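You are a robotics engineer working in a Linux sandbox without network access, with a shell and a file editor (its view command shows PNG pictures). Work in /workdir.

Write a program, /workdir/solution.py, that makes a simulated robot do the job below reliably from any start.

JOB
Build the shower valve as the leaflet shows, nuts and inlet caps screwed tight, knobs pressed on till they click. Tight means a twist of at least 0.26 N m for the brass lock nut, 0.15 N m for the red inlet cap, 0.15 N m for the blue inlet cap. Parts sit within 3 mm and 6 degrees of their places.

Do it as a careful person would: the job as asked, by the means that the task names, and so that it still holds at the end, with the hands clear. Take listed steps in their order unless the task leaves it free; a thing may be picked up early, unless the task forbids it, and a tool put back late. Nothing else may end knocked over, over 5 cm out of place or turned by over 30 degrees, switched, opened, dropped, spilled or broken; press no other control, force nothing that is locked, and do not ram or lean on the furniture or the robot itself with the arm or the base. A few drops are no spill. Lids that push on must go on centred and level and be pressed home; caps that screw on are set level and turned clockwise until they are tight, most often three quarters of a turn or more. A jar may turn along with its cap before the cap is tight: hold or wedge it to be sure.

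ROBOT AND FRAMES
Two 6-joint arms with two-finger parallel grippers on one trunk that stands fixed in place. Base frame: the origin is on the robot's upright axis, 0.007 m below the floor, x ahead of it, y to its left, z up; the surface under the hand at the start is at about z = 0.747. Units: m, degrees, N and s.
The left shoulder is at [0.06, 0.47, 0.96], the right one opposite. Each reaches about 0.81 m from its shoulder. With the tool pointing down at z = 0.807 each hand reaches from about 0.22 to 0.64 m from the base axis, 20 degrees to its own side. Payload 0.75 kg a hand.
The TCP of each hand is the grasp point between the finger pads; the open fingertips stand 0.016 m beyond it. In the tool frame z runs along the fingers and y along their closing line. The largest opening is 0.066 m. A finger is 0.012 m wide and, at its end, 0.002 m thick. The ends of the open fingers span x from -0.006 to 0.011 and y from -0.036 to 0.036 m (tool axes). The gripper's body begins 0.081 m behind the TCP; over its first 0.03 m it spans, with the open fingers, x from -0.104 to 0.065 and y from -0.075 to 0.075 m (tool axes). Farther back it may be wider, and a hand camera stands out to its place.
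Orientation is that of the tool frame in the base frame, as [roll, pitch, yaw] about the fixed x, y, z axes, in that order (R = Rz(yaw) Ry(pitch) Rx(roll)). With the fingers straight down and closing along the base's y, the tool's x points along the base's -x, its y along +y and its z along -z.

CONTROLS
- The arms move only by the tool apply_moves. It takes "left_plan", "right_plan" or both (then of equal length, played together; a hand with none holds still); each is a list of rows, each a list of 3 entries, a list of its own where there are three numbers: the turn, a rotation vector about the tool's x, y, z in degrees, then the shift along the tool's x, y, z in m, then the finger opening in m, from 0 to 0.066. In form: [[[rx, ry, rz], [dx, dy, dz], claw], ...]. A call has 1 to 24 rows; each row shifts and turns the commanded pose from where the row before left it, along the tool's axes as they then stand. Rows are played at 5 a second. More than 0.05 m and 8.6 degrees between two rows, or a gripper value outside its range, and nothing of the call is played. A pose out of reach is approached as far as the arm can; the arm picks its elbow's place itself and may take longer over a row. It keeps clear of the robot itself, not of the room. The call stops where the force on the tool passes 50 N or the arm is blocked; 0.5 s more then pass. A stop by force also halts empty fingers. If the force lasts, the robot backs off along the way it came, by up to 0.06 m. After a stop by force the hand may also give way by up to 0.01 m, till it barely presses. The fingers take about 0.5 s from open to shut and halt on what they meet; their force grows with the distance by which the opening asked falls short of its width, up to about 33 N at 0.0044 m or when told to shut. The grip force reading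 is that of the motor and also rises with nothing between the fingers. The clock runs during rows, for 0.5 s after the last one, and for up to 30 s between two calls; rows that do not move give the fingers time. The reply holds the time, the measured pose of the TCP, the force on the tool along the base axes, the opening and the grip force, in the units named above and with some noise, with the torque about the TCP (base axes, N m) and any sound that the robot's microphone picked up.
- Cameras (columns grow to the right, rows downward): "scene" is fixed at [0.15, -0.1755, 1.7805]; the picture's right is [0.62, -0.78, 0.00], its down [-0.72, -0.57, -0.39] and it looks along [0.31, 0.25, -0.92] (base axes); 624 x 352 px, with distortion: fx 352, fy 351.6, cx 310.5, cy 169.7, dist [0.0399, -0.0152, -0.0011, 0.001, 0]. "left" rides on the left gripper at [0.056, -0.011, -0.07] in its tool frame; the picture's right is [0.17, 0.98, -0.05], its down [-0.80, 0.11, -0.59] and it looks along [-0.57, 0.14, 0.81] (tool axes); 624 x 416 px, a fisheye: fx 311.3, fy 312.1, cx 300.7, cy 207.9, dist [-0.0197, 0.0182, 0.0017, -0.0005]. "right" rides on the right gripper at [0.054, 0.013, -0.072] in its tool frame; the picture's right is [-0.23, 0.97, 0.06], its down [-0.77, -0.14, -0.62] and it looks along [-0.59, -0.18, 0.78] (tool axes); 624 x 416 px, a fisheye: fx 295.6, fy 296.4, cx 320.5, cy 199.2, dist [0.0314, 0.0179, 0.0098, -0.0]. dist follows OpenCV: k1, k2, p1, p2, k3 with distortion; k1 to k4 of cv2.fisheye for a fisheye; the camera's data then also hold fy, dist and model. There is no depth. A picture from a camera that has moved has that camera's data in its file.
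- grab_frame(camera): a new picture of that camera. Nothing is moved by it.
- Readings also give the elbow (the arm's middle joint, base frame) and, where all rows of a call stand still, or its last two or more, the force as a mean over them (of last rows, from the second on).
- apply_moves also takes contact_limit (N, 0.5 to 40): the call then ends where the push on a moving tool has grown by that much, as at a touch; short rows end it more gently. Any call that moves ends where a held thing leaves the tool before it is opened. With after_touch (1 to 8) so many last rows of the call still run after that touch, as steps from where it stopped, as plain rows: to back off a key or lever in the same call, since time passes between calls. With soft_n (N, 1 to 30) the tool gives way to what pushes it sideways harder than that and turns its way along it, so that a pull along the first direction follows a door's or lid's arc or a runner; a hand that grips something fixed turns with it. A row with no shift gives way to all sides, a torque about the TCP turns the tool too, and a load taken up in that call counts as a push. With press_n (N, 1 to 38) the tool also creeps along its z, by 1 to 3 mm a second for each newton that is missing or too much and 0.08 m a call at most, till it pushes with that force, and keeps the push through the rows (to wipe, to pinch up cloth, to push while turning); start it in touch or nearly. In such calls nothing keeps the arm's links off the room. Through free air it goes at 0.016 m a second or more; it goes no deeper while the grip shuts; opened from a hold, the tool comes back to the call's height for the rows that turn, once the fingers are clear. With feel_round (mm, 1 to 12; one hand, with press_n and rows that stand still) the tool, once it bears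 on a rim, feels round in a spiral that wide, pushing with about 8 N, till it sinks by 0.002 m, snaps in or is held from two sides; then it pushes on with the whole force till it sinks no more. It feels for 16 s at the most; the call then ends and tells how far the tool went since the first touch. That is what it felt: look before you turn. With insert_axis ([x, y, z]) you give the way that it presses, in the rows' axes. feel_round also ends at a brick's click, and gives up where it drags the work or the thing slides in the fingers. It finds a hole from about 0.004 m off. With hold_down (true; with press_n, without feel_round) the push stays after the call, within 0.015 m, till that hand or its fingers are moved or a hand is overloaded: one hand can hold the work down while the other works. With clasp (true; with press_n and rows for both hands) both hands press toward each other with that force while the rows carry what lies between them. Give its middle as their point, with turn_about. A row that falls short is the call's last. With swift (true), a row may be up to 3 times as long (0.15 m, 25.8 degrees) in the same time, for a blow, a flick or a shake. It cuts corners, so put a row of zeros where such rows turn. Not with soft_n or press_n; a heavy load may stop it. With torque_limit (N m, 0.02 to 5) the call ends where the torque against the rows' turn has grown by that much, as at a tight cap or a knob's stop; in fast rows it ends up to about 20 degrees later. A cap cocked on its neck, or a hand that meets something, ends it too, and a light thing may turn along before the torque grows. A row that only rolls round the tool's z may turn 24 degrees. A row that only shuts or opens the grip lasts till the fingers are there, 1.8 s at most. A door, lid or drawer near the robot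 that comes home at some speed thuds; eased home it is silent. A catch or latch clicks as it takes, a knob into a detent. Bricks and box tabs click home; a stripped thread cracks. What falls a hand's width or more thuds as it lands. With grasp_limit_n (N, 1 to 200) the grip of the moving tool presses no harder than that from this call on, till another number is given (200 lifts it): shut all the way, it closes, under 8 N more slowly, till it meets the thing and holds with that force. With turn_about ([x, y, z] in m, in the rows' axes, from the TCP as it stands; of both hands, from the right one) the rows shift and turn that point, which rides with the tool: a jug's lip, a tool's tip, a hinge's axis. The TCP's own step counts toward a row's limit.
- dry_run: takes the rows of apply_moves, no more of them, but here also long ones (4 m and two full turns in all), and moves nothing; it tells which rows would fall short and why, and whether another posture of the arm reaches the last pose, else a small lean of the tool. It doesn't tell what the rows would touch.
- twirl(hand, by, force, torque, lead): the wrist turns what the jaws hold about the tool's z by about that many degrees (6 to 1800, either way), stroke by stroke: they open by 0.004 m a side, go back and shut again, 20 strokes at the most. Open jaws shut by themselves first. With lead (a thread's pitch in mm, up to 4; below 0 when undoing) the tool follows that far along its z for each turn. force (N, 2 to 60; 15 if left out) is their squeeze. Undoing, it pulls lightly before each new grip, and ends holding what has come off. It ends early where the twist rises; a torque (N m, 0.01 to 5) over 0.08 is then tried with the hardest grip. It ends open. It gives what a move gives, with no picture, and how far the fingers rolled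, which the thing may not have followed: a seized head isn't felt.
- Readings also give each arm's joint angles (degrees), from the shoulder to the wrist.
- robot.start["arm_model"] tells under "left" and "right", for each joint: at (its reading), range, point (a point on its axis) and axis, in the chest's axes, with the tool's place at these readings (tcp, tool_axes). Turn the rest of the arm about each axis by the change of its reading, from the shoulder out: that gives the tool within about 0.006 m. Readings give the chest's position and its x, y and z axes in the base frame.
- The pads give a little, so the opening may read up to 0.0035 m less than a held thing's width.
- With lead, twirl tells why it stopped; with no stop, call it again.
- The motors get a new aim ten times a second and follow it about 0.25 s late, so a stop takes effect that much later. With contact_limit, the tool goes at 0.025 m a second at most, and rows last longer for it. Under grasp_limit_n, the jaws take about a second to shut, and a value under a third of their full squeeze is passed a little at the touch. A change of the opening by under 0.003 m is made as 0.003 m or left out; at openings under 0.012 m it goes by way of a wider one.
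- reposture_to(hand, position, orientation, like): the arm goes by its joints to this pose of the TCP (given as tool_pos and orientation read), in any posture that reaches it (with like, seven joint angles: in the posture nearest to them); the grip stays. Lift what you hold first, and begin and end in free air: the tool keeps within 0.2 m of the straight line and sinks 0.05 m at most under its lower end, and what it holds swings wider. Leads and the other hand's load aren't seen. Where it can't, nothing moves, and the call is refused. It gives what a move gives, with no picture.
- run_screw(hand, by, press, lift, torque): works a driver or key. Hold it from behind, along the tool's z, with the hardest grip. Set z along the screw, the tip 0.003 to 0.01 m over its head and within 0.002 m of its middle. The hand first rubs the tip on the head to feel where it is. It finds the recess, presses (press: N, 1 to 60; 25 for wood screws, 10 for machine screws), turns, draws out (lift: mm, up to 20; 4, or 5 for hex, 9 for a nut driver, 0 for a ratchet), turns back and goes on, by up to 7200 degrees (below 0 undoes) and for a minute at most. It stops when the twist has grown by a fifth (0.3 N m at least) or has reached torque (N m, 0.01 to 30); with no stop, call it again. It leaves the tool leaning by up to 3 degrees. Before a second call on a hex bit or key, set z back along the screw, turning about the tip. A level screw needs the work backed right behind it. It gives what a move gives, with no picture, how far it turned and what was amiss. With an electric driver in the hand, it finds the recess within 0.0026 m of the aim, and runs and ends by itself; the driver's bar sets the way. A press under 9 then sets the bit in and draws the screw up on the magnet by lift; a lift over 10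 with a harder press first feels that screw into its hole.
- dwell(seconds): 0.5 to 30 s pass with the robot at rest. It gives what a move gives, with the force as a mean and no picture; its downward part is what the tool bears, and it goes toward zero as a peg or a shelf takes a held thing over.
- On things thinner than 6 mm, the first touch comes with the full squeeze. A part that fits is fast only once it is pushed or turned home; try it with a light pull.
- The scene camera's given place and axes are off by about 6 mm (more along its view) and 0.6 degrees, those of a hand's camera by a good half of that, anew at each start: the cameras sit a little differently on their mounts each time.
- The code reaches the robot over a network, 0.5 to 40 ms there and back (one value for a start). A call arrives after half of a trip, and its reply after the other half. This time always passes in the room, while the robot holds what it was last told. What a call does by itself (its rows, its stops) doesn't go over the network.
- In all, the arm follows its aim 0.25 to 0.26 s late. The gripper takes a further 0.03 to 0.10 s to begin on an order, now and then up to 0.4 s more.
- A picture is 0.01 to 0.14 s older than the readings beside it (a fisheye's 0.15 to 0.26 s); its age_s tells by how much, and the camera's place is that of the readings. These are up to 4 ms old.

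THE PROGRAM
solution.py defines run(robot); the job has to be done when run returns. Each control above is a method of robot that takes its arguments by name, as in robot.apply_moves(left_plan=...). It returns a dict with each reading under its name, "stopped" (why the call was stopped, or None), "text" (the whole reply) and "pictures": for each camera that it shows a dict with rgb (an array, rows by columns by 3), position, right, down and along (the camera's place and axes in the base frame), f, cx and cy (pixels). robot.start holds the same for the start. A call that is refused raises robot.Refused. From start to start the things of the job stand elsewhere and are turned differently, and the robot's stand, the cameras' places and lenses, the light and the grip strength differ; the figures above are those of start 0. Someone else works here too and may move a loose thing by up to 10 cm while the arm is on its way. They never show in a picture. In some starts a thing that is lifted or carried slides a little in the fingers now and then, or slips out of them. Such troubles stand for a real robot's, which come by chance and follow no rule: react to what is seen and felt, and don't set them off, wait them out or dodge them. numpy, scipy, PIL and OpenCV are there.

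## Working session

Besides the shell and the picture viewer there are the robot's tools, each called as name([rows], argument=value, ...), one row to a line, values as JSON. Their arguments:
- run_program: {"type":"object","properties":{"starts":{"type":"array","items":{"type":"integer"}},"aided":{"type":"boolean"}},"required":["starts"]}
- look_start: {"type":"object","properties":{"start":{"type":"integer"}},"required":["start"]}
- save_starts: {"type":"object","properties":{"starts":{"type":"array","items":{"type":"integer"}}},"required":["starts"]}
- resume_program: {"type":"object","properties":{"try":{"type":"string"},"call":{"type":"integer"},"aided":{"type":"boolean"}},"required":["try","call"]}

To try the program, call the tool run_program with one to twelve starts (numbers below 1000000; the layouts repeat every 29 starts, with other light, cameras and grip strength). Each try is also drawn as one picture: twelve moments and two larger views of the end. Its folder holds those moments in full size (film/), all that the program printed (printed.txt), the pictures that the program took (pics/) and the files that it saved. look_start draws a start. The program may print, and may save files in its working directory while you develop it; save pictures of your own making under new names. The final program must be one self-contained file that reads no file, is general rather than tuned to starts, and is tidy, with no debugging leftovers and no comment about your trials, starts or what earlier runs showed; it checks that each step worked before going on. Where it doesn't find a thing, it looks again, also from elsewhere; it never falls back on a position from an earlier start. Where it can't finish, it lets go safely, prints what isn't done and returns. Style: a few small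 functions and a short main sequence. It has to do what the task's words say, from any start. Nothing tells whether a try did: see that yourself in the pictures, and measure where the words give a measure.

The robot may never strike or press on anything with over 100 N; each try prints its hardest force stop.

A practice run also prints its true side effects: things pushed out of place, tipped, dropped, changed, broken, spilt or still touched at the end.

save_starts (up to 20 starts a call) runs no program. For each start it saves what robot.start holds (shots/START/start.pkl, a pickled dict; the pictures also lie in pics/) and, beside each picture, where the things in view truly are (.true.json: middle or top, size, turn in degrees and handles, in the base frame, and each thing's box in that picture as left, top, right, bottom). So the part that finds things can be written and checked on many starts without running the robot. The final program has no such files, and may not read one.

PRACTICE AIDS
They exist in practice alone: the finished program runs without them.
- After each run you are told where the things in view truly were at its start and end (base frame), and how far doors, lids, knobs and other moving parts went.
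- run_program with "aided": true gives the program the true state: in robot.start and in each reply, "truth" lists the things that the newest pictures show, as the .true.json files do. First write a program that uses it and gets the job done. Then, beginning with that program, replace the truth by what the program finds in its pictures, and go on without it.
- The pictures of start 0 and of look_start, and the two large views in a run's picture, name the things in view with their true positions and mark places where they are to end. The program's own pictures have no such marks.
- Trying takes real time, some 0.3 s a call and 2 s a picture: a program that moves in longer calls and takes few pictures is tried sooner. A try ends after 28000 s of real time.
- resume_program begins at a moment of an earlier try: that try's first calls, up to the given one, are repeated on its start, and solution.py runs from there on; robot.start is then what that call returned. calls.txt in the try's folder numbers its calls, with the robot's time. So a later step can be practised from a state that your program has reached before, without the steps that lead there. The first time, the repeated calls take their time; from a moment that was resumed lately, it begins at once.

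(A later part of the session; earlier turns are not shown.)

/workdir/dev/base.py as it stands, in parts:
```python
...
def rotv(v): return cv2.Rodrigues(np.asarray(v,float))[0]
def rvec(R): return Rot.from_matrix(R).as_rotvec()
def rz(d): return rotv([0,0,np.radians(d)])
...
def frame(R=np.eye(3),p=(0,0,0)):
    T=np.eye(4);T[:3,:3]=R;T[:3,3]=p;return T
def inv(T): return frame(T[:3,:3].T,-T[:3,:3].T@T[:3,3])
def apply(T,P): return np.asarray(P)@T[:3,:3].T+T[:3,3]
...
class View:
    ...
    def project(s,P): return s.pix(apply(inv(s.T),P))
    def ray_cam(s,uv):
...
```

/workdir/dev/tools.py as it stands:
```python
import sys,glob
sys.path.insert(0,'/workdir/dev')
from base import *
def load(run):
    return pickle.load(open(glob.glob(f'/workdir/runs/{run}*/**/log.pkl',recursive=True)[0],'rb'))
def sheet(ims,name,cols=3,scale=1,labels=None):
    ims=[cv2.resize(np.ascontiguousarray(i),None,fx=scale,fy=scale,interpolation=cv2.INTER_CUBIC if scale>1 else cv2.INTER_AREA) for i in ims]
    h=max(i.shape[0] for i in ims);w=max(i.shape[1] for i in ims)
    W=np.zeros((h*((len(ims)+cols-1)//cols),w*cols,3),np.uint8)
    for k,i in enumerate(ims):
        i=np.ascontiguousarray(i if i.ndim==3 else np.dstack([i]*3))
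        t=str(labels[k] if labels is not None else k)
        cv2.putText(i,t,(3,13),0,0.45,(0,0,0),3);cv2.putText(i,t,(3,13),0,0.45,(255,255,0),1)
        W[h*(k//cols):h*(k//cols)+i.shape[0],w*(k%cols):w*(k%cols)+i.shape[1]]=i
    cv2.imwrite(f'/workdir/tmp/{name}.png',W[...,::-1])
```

View /workdir/tmp/a.png

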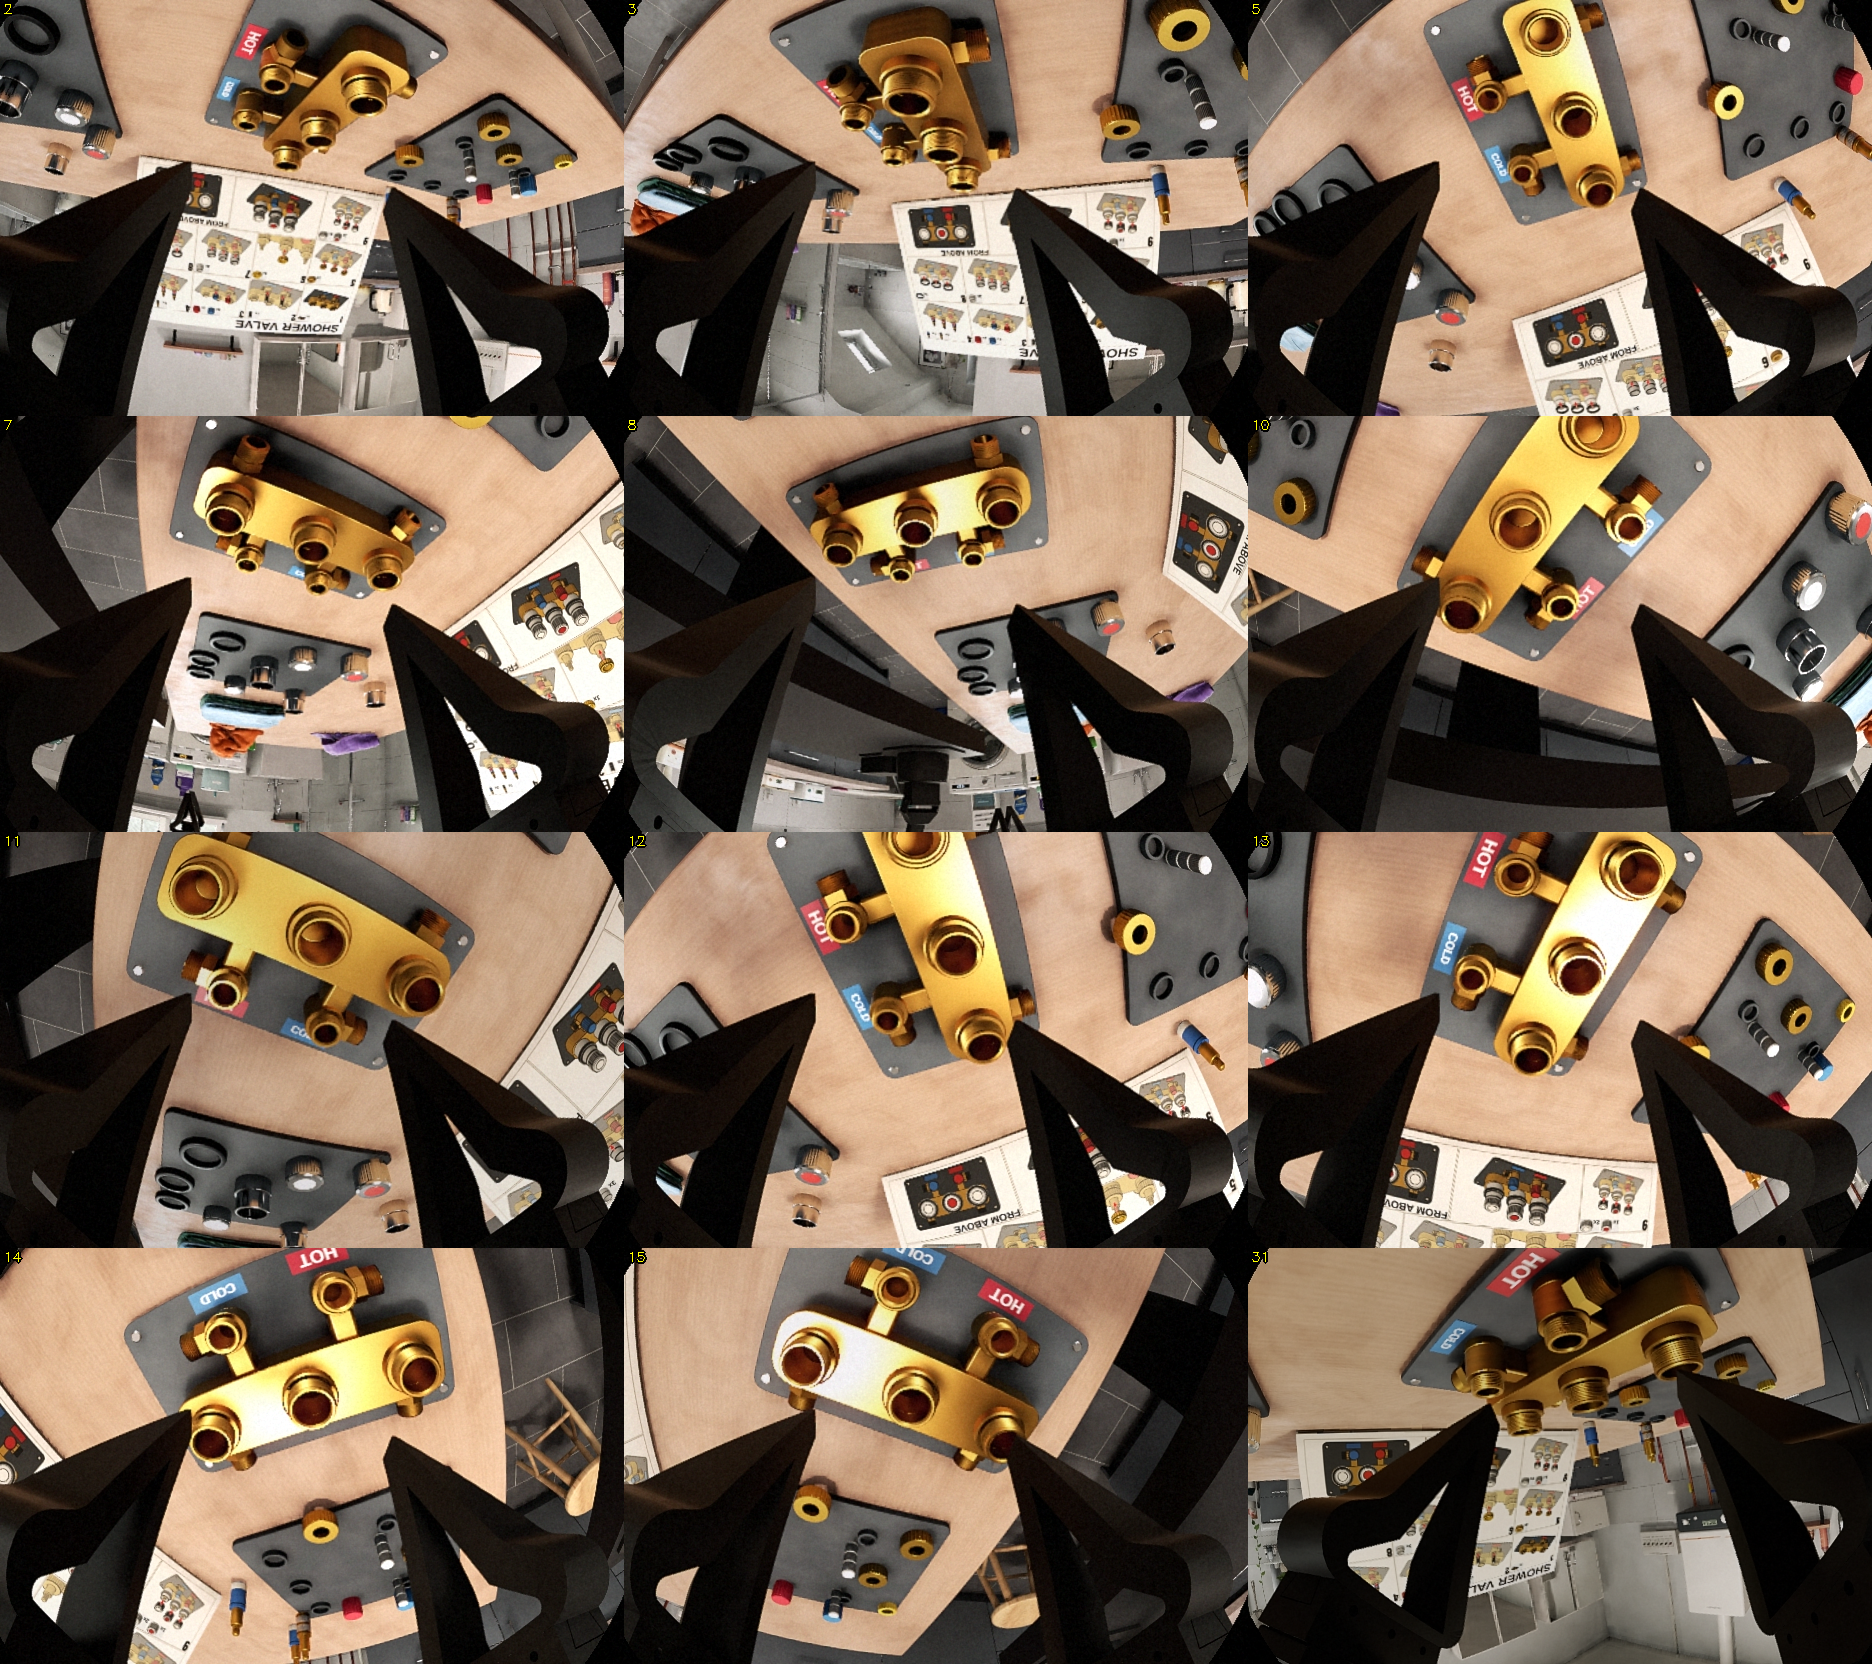

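```bash
cd /workdir/dev && cat > sfm.py <<'E'
from tools import *
from scipy.optimize import least_squares
from scipy.sparse import lil_matrix, coo_matrix
import scipy.sparse as sp, scipy.sparse.linalg as spl
def feats(p,sift):
    g=cv2.cvtColor(p['rgb'],cv2.COLOR_RGB2GRAY)
    m=(cv2.GaussianBlur(g,(0,0),2)>32).astype(np.uint8)
    dark=cv2.morphologyEx(1-m,cv2.MORPH_OPEN,np.ones((15,15)))
    m=1-cv2.dilate(dark,np.ones((21,21)))
    k,d=sift.detectAndCompute(g,m*255)
    d=np.sqrt(d/d.sum(1,keepdims=True))
    return np.array([x.pt for x in k]),d
def sfm(L):
    V=[View(p) for p in L];sift=cv2.SIFT_create(2500,contrastThreshold=0.015,enable_precise_upscale=True)
    F=[feats(p,sift) for p in L];RC=[v.ray_cam(f[0]) for v,f in zip(V,F)]
    par={}
    def find(a):
        while par.setdefault(a,a)!=a: a=par[a]
        return a
    for i in range(len(L)):
        for j in range(i):
            S=F[i][1]@F[j][1].T;b=S.argmax(1);s1=S.max(1);mut=S.argmax(0)[b]==np.arange(len(b));S[np.arange(len(b)),b]=0;s2=S.max(1)
            ok=mut&(np.sqrt(np.maximum(2-2*s1,0))<0.78*np.sqrt(2-2*s2));a=np.nonzero(ok)[0];b=b[ok]
            ri,rj=RC[i][a]@V[i].T[:3,:3].T,RC[j][b]@V[j].T[:3,:3].T;t=V[i].T[:3,3]-V[j].T[:3,3];t/=np.linalg.norm(t)+1e-9
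            ok=(np.abs(np.cross(ri,rj)@t)<0.2)&(RC[i][a][:,2]>0.4)&(RC[j][b][:,2]>0.4);a,b=a[ok],b[ok]
            if len(a)<20: continue
            E,m=cv2.findEssentialMat(RC[i][a][:,:2]/RC[i][a][:,2:],RC[j][b][:,:2]/RC[j][b][:,2:],np.eye(3),cv2.USAC_ACCURATE,0.999,0.003)
            if m is None or m.sum()<18: continue
            for x,y in zip(a[m[:,0]>0],b[m[:,0]>0]): par[find((i,x))]=find((j,y))
    tr={}
    for k in list(par): tr.setdefault(find(k),[]).append(k)
    tr=[t for t in tr.values() if len(t)>=3 and len({i for i,_ in t})==len(t)]
    ci=np.array([i for t in tr for i,_ in t]);pi=np.array([n for n,t in enumerate(tr) for _ in t]);ray=np.array([RC[i][k] for t in tr for i,k in t])
    print('tracks',len(tr),'obs',len(ci),np.bincount(ci))
    Rm=np.array([v.T[:3,:3] for v in V]);C=np.array([v.T[:3,3] for v in V]);C0=C.copy();R0=Rm.copy()
    w=np.einsum('nij,nj->ni',Rm[ci],ray)
    d=np.where(w[:,2]<-0.3,(0.76-C[ci,2])/np.minimum(w[:,2],-0.3),0.8)
    X=np.zeros((len(tr),3));np.add.at(X,pi,C[ci]+w*d[:,None]);X/=np.bincount(pi)[:,None]
    n=len(V);sk=lambda v:np.cross(v[:,None,:],-np.eye(3)[None])
    for it in range(70):
        sig=max(0.05*0.88**it,0.0015)
        D=X[pi]-C[ci];r=np.linalg.norm(D,axis=1);u=D/r[:,None];w=np.einsum('nij,nj->ni',Rm[ci],ray);e=u-w
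        wt=1/np.sqrt(1+(e**2).sum(1)/sig**2)/sig
        P=(np.eye(3)-u[:,:,None]*u[:,None,:])/r[:,None,None]
        B=np.concatenate([-P,sk(w),P],2)*wt[:,None,None]
        col=np.concatenate([6*ci[:,None]+np.arange(6),6*n+3*pi[:,None]+np.arange(3)],1)
        Jm=coo_matrix((B.ravel(),(np.repeat(np.arange(3*len(ci)),9),np.repeat(col[:,None,:],3,1).ravel())),shape=(3*len(ci),6*n+3*len(tr))).tocsr()
        pw=np.r_[np.tile([1/0.02]*3+[1/0.5]*3,n),np.zeros(3*len(tr))]**2
        pe=np.r_[np.concatenate([C-C0,Rot.from_matrix(Rm@R0.transpose(0,2,1)).as_rotvec()],1).ravel(),np.zeros(3*len(tr))]
        dist=np.bincount(pi,r)/np.bincount(pi)
        H=Jm.T@Jm+sp.diags(pw+np.r_[np.zeros(6*n),np.repeat(10/dist**2,3)])
        dx=-spl.spsolve(H.tocsc(),Jm.T@(e*wt[:,None]).ravel()+pw*pe,permc_spec='MMD_AT_PLUS_A')
        dc=dx[:6*n].reshape(n,6);C=C+dc[:,:3];Rm=Rot.from_rotvec(dc[:,3:]).as_matrix()@Rm;X=X+dx[6*n:].reshape(-1,3)
    en=np.linalg.norm(e,axis=1);print('median px',np.median(en)*300)
    return [frame(R,c) for R,c in zip(Rm,C)],X,np.bincount(ci,en<0.004)
if __name__=='__main__':
    L=[p for p in load(sys.argv[1]) if p['cam']!='scene']
    T,X,cnt=sfm(L);pickle.dump((T,X,cnt),open(f'../tmp/sfm{sys.argv[1]}.pkl','wb'))
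    np.set_printoptions(precision=1,suppress=True,linewidth=200)
    for p,t,c in zip(L,T,cnt):
        v=View(p);M=inv(p['pose'])@v.T;tt=t@inv(M)
        print(p['hand'][0],int(c),np.degrees(p['q']),'dTCP',1000*(tt[:3,3]-p['pose'][:3,3]),'rot',np.degrees(rvec(tt[:3,:3]@p['pose'][:3,:3].T)),'rot tool',np.degrees(rvec(p['pose'][:3,:3].T@tt[:3,:3])))
E
time python3 sfm.py 005
```

```text
tracks 1103 obs 5733 [249 350 307 176 232 201 114  90  21   0   0  62 150 183 134  41 230 176
  86 224 130  50 114  60  39 344 288 202 234 102 232 192 191 105  22 184
  65  30  77  22  24]
median px 0.21759307545057302
l 224 [ 52.8  44.1  34.7  -0.1 101.3  52.8] dTCP [-1.3 -0.9 -2.4] rot [ 0.2 -0.8 -0.1] rot tool [-0.2 -0.8  0.1]
l 329 [ 70.3  24.7  81.9 -25.4  68.4  78.3] dTCP [ 0.7 -0.7 -3.8] rot [ 0.4 -0.8  0.3] rot tool [-0.5 -0.8 -0.1]
l 287 [ 76.3  25.4  94.4 -46.9  59.  101.3] dTCP [ 2.6  0.2 -4.4] rot [ 0.5 -0.9  0.5] rot tool [-0.7 -0.9 -0. ]
l 154 [ 54.2   8.8 127.  -48.    8.4  54.6] dTCP [ 4.2 -1.9 -0.5] rot [ 0.3 -1.1  0.5] rot tool [-1.1 -0.6  0.2]
l 205 [52.  15.6 99.  -3.6 45.3  9. ] dTCP [ 1.8 -1.9 -1. ] rot [ 0.1 -1.   0.3] rot tool [-0.9 -0.6 -0. ]
l 176 [50.6 37.9 56.6 -0.6 85.4  5.5] dTCP [ 0.7 -1.4 -1.3] rot [ 0.1 -0.7 -0. ] rot tool [-0.6 -0.5 -0. ]
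l 97 [ 48.2  37.5  57.3  -0.3  86.9 -41.8] dTCP [-0.6 -2.3 -1.1] rot [ 0.  -0.7 -0. ] rot tool [-0.7  0.  -0. ]
l 82 [ 33.9  18.9  96.4  25.2  54.4 -69. ] dTCP [ 0.8 -2.9  1.5] rot [-0.1 -0.9  0.2] rot tool [-0.9 -0.1  0.2]
l 17 [  32.5   42.7   50.7   19.4   90.8 -102.6] dTCP [-1.  -3.5  2. ] rot [ 0.1 -0.8 -0.1] rot tool [-0.5  0.6  0.3]
l 0 [  45.4   44.8   40.8   -0.1   94.4 -124.5] dTCP [-0. -0.  0.] rot [-0.  0.  0.] rot tool [ 0. -0.  0.]
l 0 [  47.8   44.5   54.1   -0.2   81.6 -122.3] dTCP [-0.  0. -0.] rot [-0.  0. -0.] rot tool [ 0. -0.  0.]
l 49 [ 48.9  44.5  56.1  -0.2  80.6 -41.1] dTCP [ 0.7 -1.6 -1.3] rot [ 0.  -0.7  0.1] rot tool [-0.7  0.  -0.1]
l 127 [49.3 44.5 54.2 -0.2 81.6  4.4] dTCP [ 1.5 -0.8 -1.3] rot [ 0.1 -0.7  0.1] rot tool [-0.6 -0.5 -0.1]
l 152 [49.5 46.2 50.6 -0.2 83.2 49.3] dTCP [ 1.3 -0.2 -1.6] rot [ 0.1 -0.8  0.1] rot tool [-0.1 -0.8 -0.1]
l 118 [49.  47.9 47.3 -0.2 84.8 93.9] dTCP [ 0.5  0.7 -1.6] rot [ 0.1 -0.7  0.1] rot tool [ 0.4 -0.6 -0.1]
l 37 [ 48.2  47.9  47.4  -0.2  84.7 138. ] dTCP [-0.4  0.7 -1.1] rot [ 0.2 -0.7  0.1] rot tool [ 0.7 -0.2 -0.1]
l 200 [ 51.5   2.7 116.   -6.4  54.3  35.1] dTCP [ 1.1 -0.8 -1. ] rot [ 0.2 -0.7  0.3] rot tool [-0.4 -0.6 -0.3]
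l 149 [ 28.1 -15.6 135.9  -1.7  50.3   9.3] dTCP [ 1.  -0.   0.8] rot [-0.1 -0.9  0.4] rot tool [-0.3 -0.9 -0.3]
l 72 [-11.  -21.3 140.7   7.1  52.6 -34.7] dTCP [0.8 1.9 1.4] rot [-0.2 -1.3  0.4] rot tool [-0.3 -1.3 -0.3]
l 197 [35.7 19.9 89.9 -2.9 60.5 17.1] dTCP [ 1.8 -0.6  1.6] rot [ 0.  -0.8  0.3] rot tool [-0.3 -0.7 -0.2]
l 113 [ 16.9  10.6 106.2   0.9  54.8  -3.4] dTCP [2.5 0.5 3.2] rot [-0.1 -0.9  0.3] rot tool [-0.3 -0.9 -0.2]
l 45 [ -6.6   7.8 110.1   6.   54.7 -29.5] dTCP [1.3 1.6 2.5] rot [-0.3 -1.5  0.4] rot tool [-0.3 -1.5 -0.3]
l 94 [27.9 45.  47.1 -1.1 78.1  8.1] dTCP [1.3 0.3 3.3] rot [-0.1 -0.9 -0. ] rot tool [-0.2 -0.9  0.1]
l 52 [12.8 34.1 70.1  1.6 68.  -7.4] dTCP [1.  1.5 4.2] rot [-0.3 -1.2  0.2] rot tool [-0.2 -1.3 -0.2]
l 35 [ -4.5  31.3  74.9   4.9  66.7 -25.9] dTCP [  3.8  -0.3 -11.7] rot [ 0.2 -1.7  0.4] rot tool [-0.7 -1.5 -0.2]
r 312 [ 74.3  52.   30.8 -24.1  89.7  72.9] dTCP [-1.5  0.5  6.8] rot [ 3.  -0.9 -1.5] rot tool [-2.  -0.9  2.6]
r 260 [ 79.2  50.6  54.  -41.2  73.3  89.9] dTCP [-1.9  1.5  5.1] rot [ 3.2 -0.7 -1.1] rot tool [-1.8 -0.6  2.9]
r 184 [ 63.8  23.4 104.6 -40.1  18.9  53.1] dTCP [-1.2  3.   7.1] rot [ 3.2  0.  -1.6] rot tool [-0.8 -2.2  2.7]
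r 213 [60.2 32.8 71.4 -6.3 56.5 17.9] dTCP [1.3 3.  8.2] rot [ 2.9 -0.7 -2.1] rot tool [-0.8 -2.6  2.5]
r 88 [ 44.8  30.6  78.4  21.   56.3 -54.3] dTCP [2.6 4.2 7.8] rot [ 2.2 -0.6 -2.7] rot tool [ 1.7 -2.3  2.2]
r 196 [ 60.1  33.9  82.3 -13.1  35.   23.9] dTCP [1.5 3.1 8.9] rot [ 3.2 -0.4 -1.9] rot tool [-0.7 -2.5  2.6]
r 170 [ 61.9  32.2 100.4 -67.9  13.   79.4] dTCP [-2.   2.1  7.4] rot [ 3.   0.8 -1.2] rot tool [-1.1 -1.6  2.8]
r 177 [ 51.    2.2 116.9  -5.8  53.   34.1] dTCP [2.5 3.2 2.7] rot [ 2.4 -1.5 -2.5] rot tool [-1.3 -2.3  2.8]
r 94 [ 27.8 -15.4 135.2  -0.7  50.5   8. ] dTCP [4.  0.  1.7] rot [ 2.1 -2.  -2.5] rot tool [-0.8 -2.7  2.6]
r 19 [-12.  -20.7 139.8   8.1  53.  -36.3] dTCP [ 2.6 -3.9  1. ] rot [ 0.9 -2.5 -2.6] rot tool [ 0.5 -2.7  2.5]
r 150 [35.6 19.2 90.8 -2.4 60.  16.7] dTCP [2.4 1.6 6. ] rot [ 2.2 -1.9 -2.5] rot tool [-0.9 -2.5  2.7]
r 60 [ 16.7   9.6 107.2   1.7  54.5  -4.1] dTCP [ 4.3 -1.6  3.8] rot [ 1.8 -2.3 -2.5] rot tool [-0.6 -2.8  2.6]
r 26 [ -6.8   7.1 110.9   6.9  54.4 -30.3] dTCP [10.9 -5.8 -2.9] rot [ 1.1 -2.7 -2.4] rot tool [ 0.3 -3.   2.3]
r 60 [27.7 43.5 49.8 -0.6 76.6  7.9] dTCP [3.7 0.3 7.8] rot [ 2.1 -2.  -2.4] rot tool [-0.9 -2.6  2.5]
r 19 [13.  33.5 71.4  2.3 67.1 -7.5] dTCP [-1.4  0.2  3.5] rot [ 1.4 -2.5 -2.5] rot tool [-0.1 -2.9  2.5]
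r 23 [ -5.2  31.5  75.2   5.8  66.3 -26.9] dTCP [ 5.  -5.4  0.2] rot [ 1.1 -2.7 -2.4] rot tool [ 0.2 -3.   2.3]
real	0m17.815s
user	0m22.214s
sys	0m0.803s
```

```bash
cd /workdir/dev && cat > t1.py <<'E'
from tools import *
L=load('005');T,X,cnt=pickle.load(open('../tmp/sfm005.pkl','rb'))
rng=np.random.default_rng(0)
Y=X[(abs(X[:,2]-0.75)<0.02)&(X[:,0]<0.7)&(X[:,0]>0.2)&(abs(X[:,1])<0.5)]
best=None
for i in range(3000):
    s=Y[rng.choice(len(Y),3,False)];c=np.linalg.solve(np.c_[s[:,:2],np.ones(3)],s[:,2]);r=Y[:,2]-np.c_[Y[:,:2],np.ones(len(Y))]@c
    if best is None or (abs(r)<0.0007).sum()>best[0]: best=((abs(r)<0.0007).sum(),c)
print(len(Y),best)
c=best[1];n=np.array([-c[0],-c[1],1]);n/=np.linalg.norm(n)
B=frame(rotv(np.cross([0,0,1],n))@rz(-16),[0.425,0.056,c@[0.425,0.056,1]]);print(B)
pickle.dump(B,open('../tmp/B005.pkl','wb'))
def ortho(i,z):
    v=View(L[i]);v.T=T[i]
    gx,gy=np.meshgrid(np.arange(-120,120,0.27),np.arange(80,-80,-0.27))
    uv=v.project(apply(B,np.stack([gx,gy,gx*0+z],-1)/1000)).astype(np.float32)
    im=cv2.remap(v.rgb,uv[...,0],uv[...,1],cv2.INTER_CUBIC)
    for x in range(-120,120,10):
        for y in range(-70,80,10): cv2.circle(im,(int((x+120)/0.27),int((80-y)/0.27)),2 if x%50==0 and y%50==0 else 1,(0,255,0),-1)
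    return im
S=[(14,5),(15,5),(14,36),(11,36),(14,56),(11,56)]
sheet([ortho(*s) for s in S],'a',2,1,S)
E
python3 t1.py
```

```text
Traceback (most recent call last):
  File "/workdir/dev/t1.py", line 7, in <module>
    s=Y[rng.choice(len(Y),3,False)];c=np.linalg.solve(np.c_[s[:,:2],np.ones(3)],s[:,2]);r=Y[:,2]-np.c_[Y[:,:2],np.ones(len(Y))]@c
                                      ~~~~~~~~~~~~~~~^^^^^^^^^^^^^^^^^^^^^^^^^^^^^^^^^^
numpy.linalg.LinAlgError: Singular matrix
```

View /workdir/tmp/a.png

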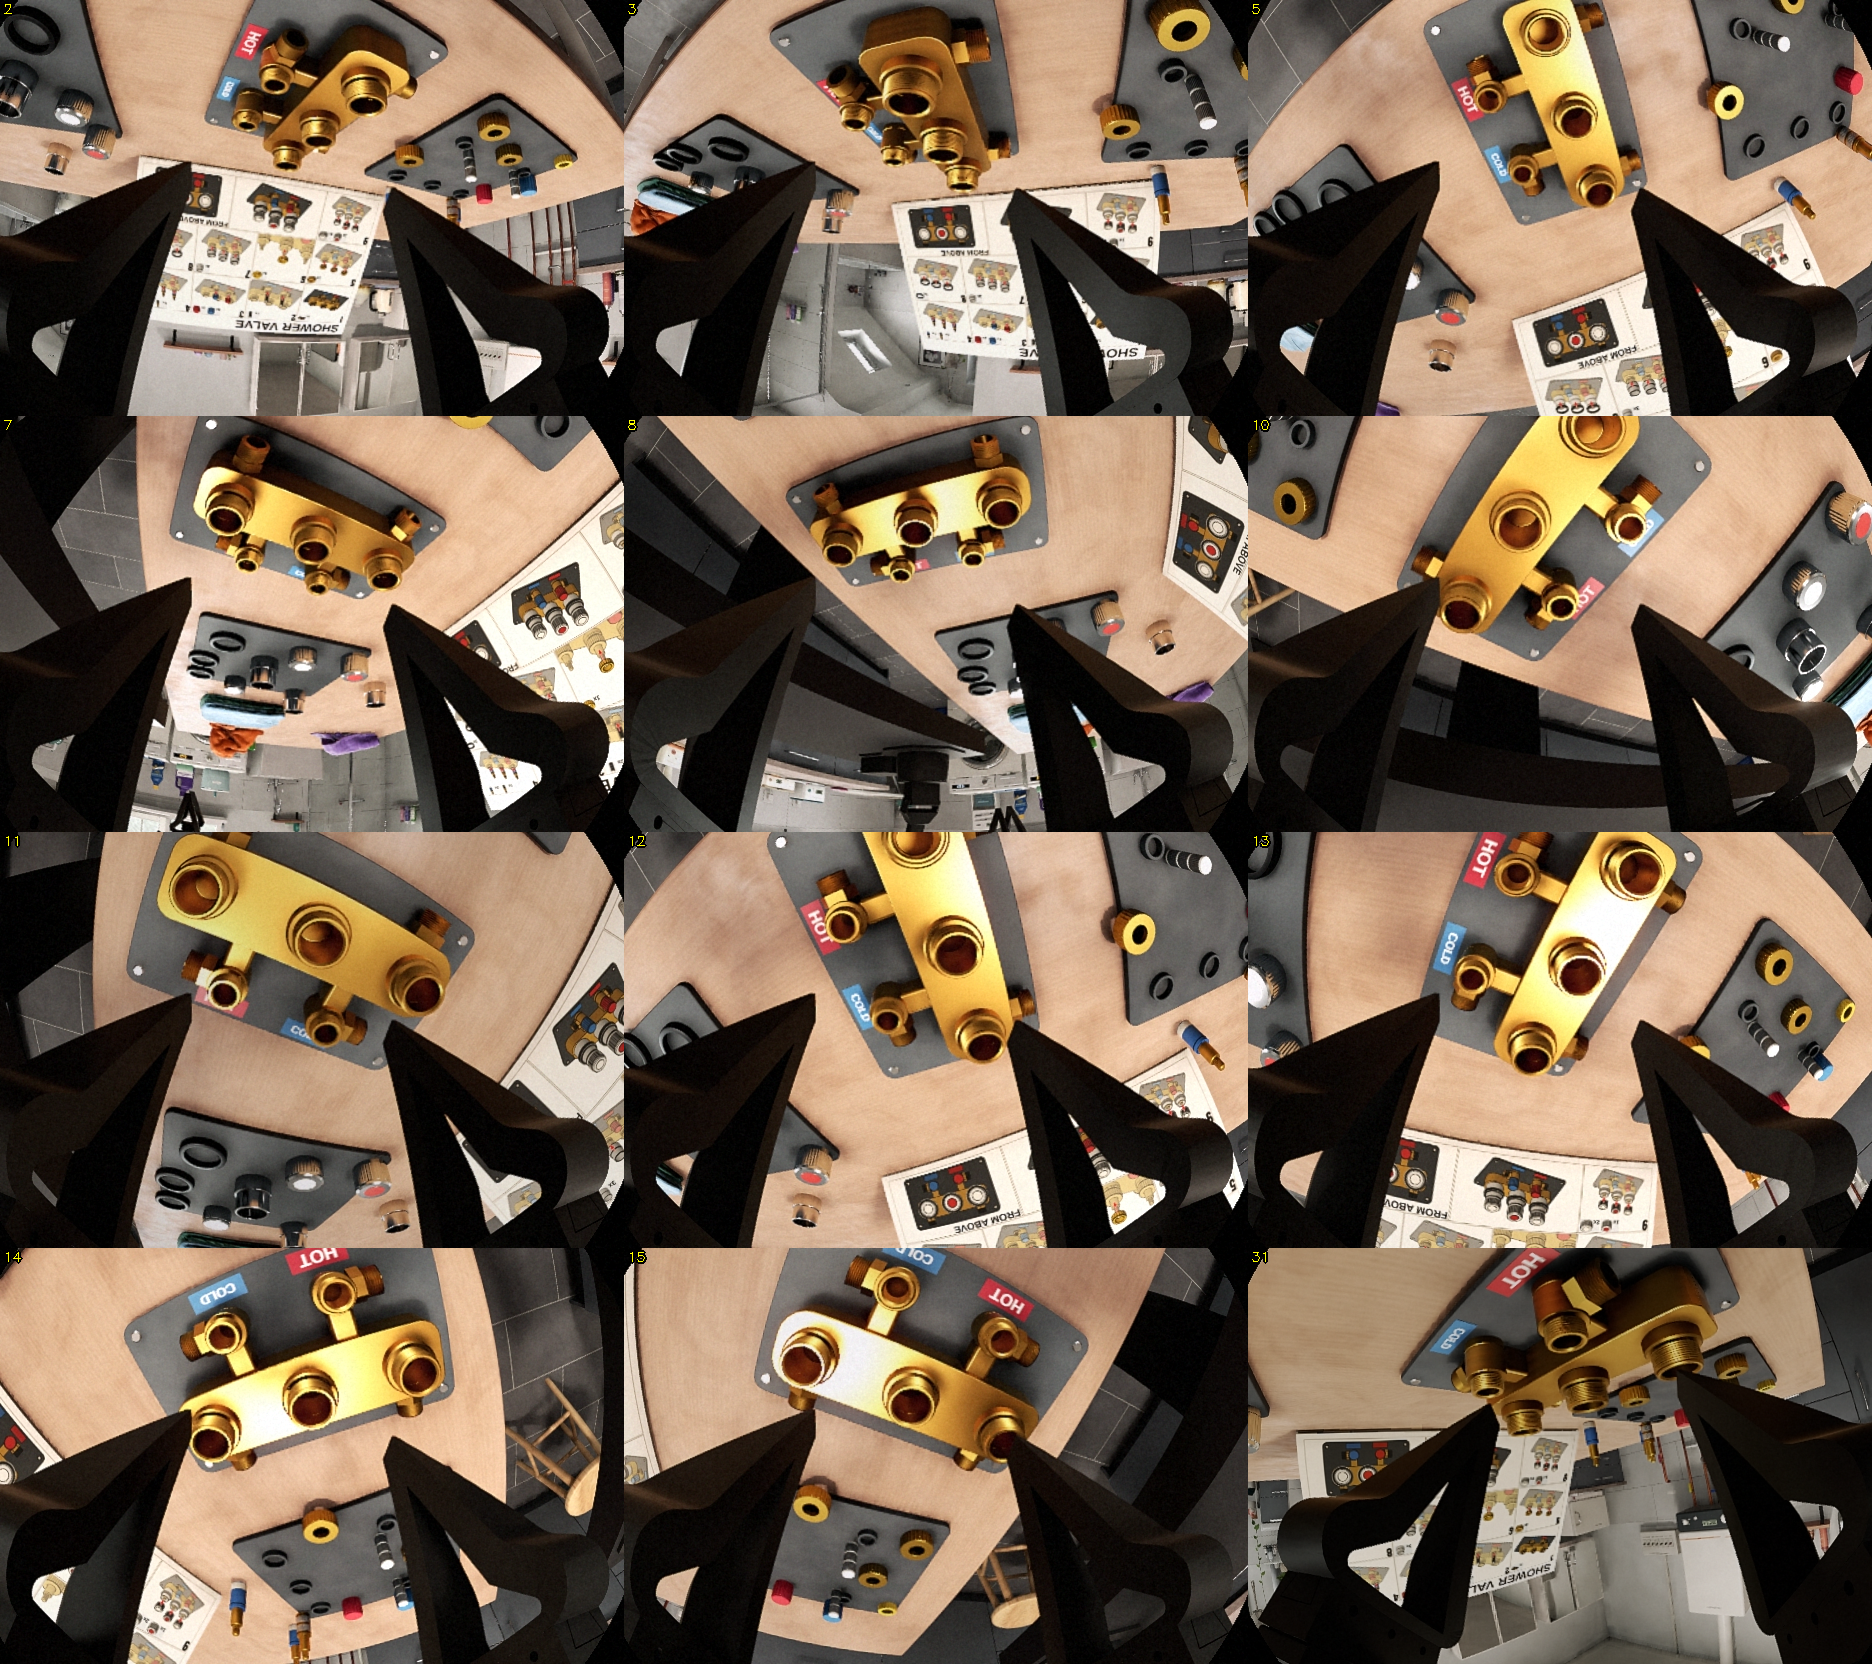

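```bash
cd /workdir/dev && sed -i 's/c=np.linalg.solve(np.c_\[s\[:,:2\],np.ones(3)\],s\[:,2\])/c=np.linalg.lstsq(np.c_[s[:,:2],np.ones(3)],s[:,2])[0]/' t1.py && python3 t1.py
```

```text
187 (np.int64(69), array([0.01719894, 0.00514949, 0.75024121]))
[[ 0.96113178  0.27555405 -0.01719524  0.425     ]
 [-0.27567626  0.96123675 -0.00514838  0.056     ]
 [ 0.01511004  0.00968859  0.9998389   0.75783912]
 [ 0.          0.          0.          1.        ]]
```

View /workdir/tmp/a.png

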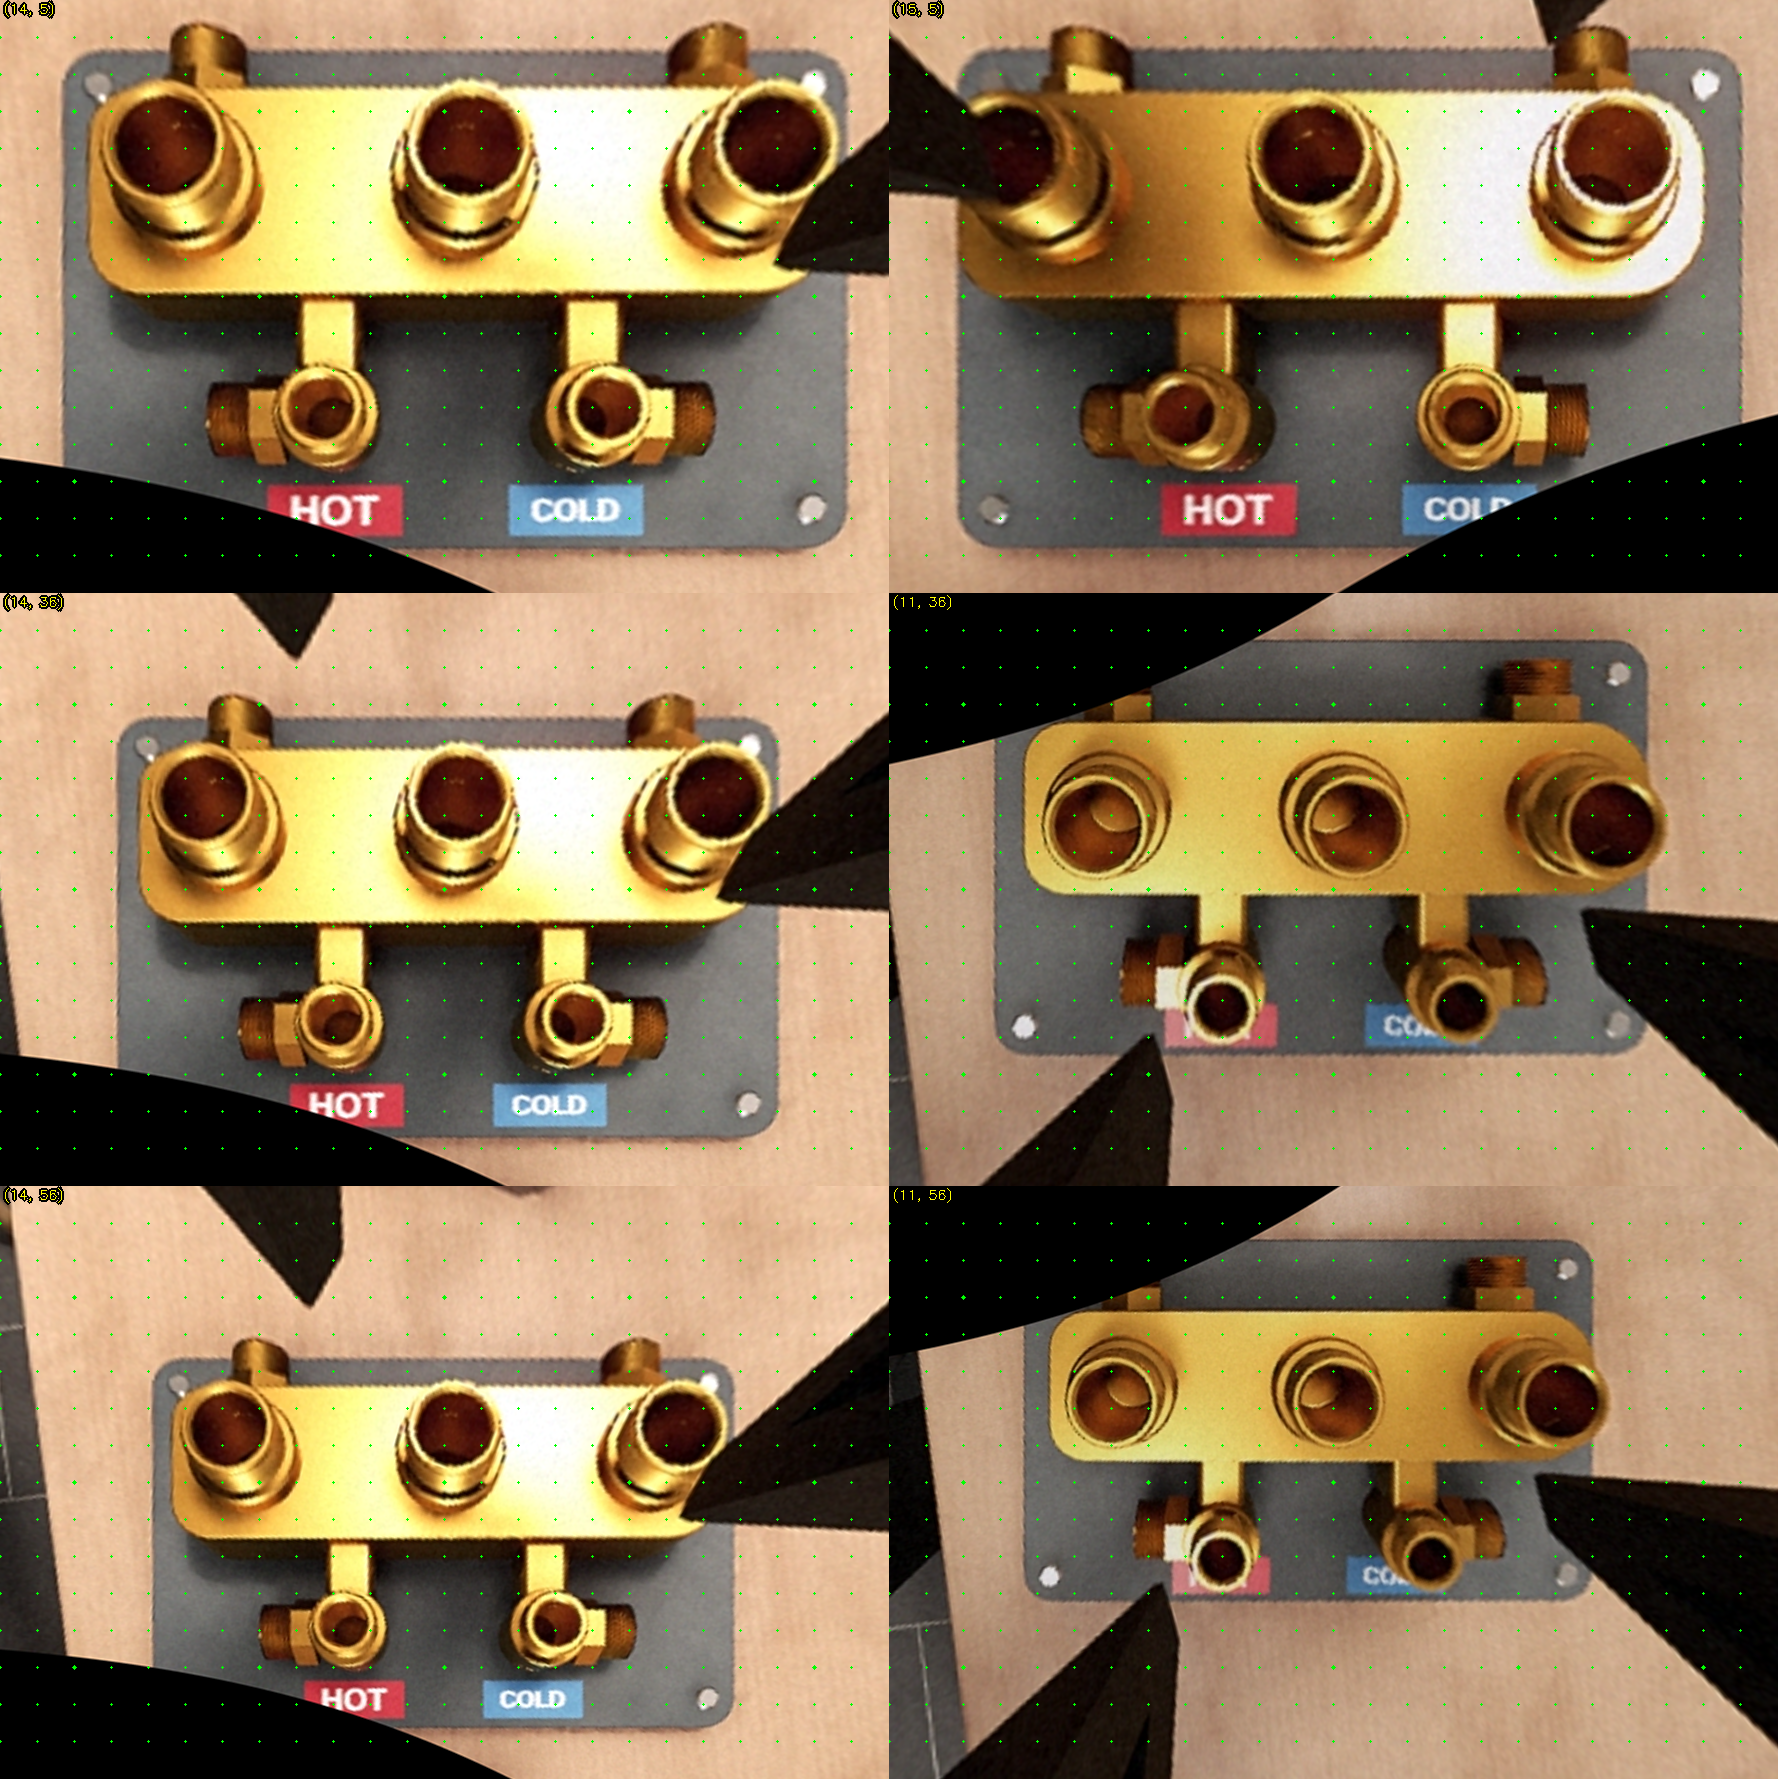

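```bash
cd /workdir/dev && cat > t2.py <<'E'
from tools import *
from scipy.optimize import least_squares
from scipy.ndimage import map_coordinates
np.set_printoptions(precision=2,suppress=True,linewidth=200)
L=load('005');T,X,cnt=pickle.load(open('../tmp/sfm005.pkl','rb'));B=pickle.load(open('../tmp/B005.pkl','rb'))
def tri(obs):
    A=np.zeros((3,3));b=np.zeros(3)
    for i,z,u,v in obs:
        c=apply(inv(B),T[i][:3,3])*1000;d=np.array([(u%889)*.27-120,80-(v%593)*.27,z])-c;d/=np.linalg.norm(d);P=np.eye(3)-np.outer(d,d);A+=P;b+=P@c
    return np.linalg.solve(A,b)
print('mid bore',tri([(14,56,456,1430),(11,56,1336,1405),(15,5,1313,153)]))
print('l bore',tri([(14,56,226,1428),(11,56,1111,1404)]))
print('r bore',tri([(14,56,682,1428),(11,56,1562,1402),(15,5,1617,150)]))
print('hot',tri([(14,56,342,1623),(11,56,1221,1561),(15,5,1183,412)]))
print('cold',tri([(14,56,559,1623),(11,56,1432,1560),(15,5,1466,412)]))
print('screw',tri([(14,5,812,508),(11,56,1567,1574)]),tri([(14,5,813,83),(11,56,1567,1269),(15,5,1705,82)]),tri([(15,5,993,508),(11,56,1049,1576)]))
print('label',tri([(14,5,509,485),(11,56,1348,1557),(15,5,1403,485)]))
print('block corner at arm',tri([(14,56,330,1541),(11,56,1203,1461),(15,5,1178,298)]))
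E
python3 t2.py
```

```text
mid bore [ 3.49 18.97 46.99]
l bore [-61.92  19.09  47.43]
r bore [68.32 19.63 47.02]
hot [-30.29 -34.21  32.11]
cold [ 36.65 -34.11  32.69]
screw [101.74 -57.09   0.23] [101.08  59.42   1.77] [-95.58 -57.51   0.22]
label [ 18.2  -50.83  -0.23]
block corner at arm [-35.71  -5.5   22.63]
```

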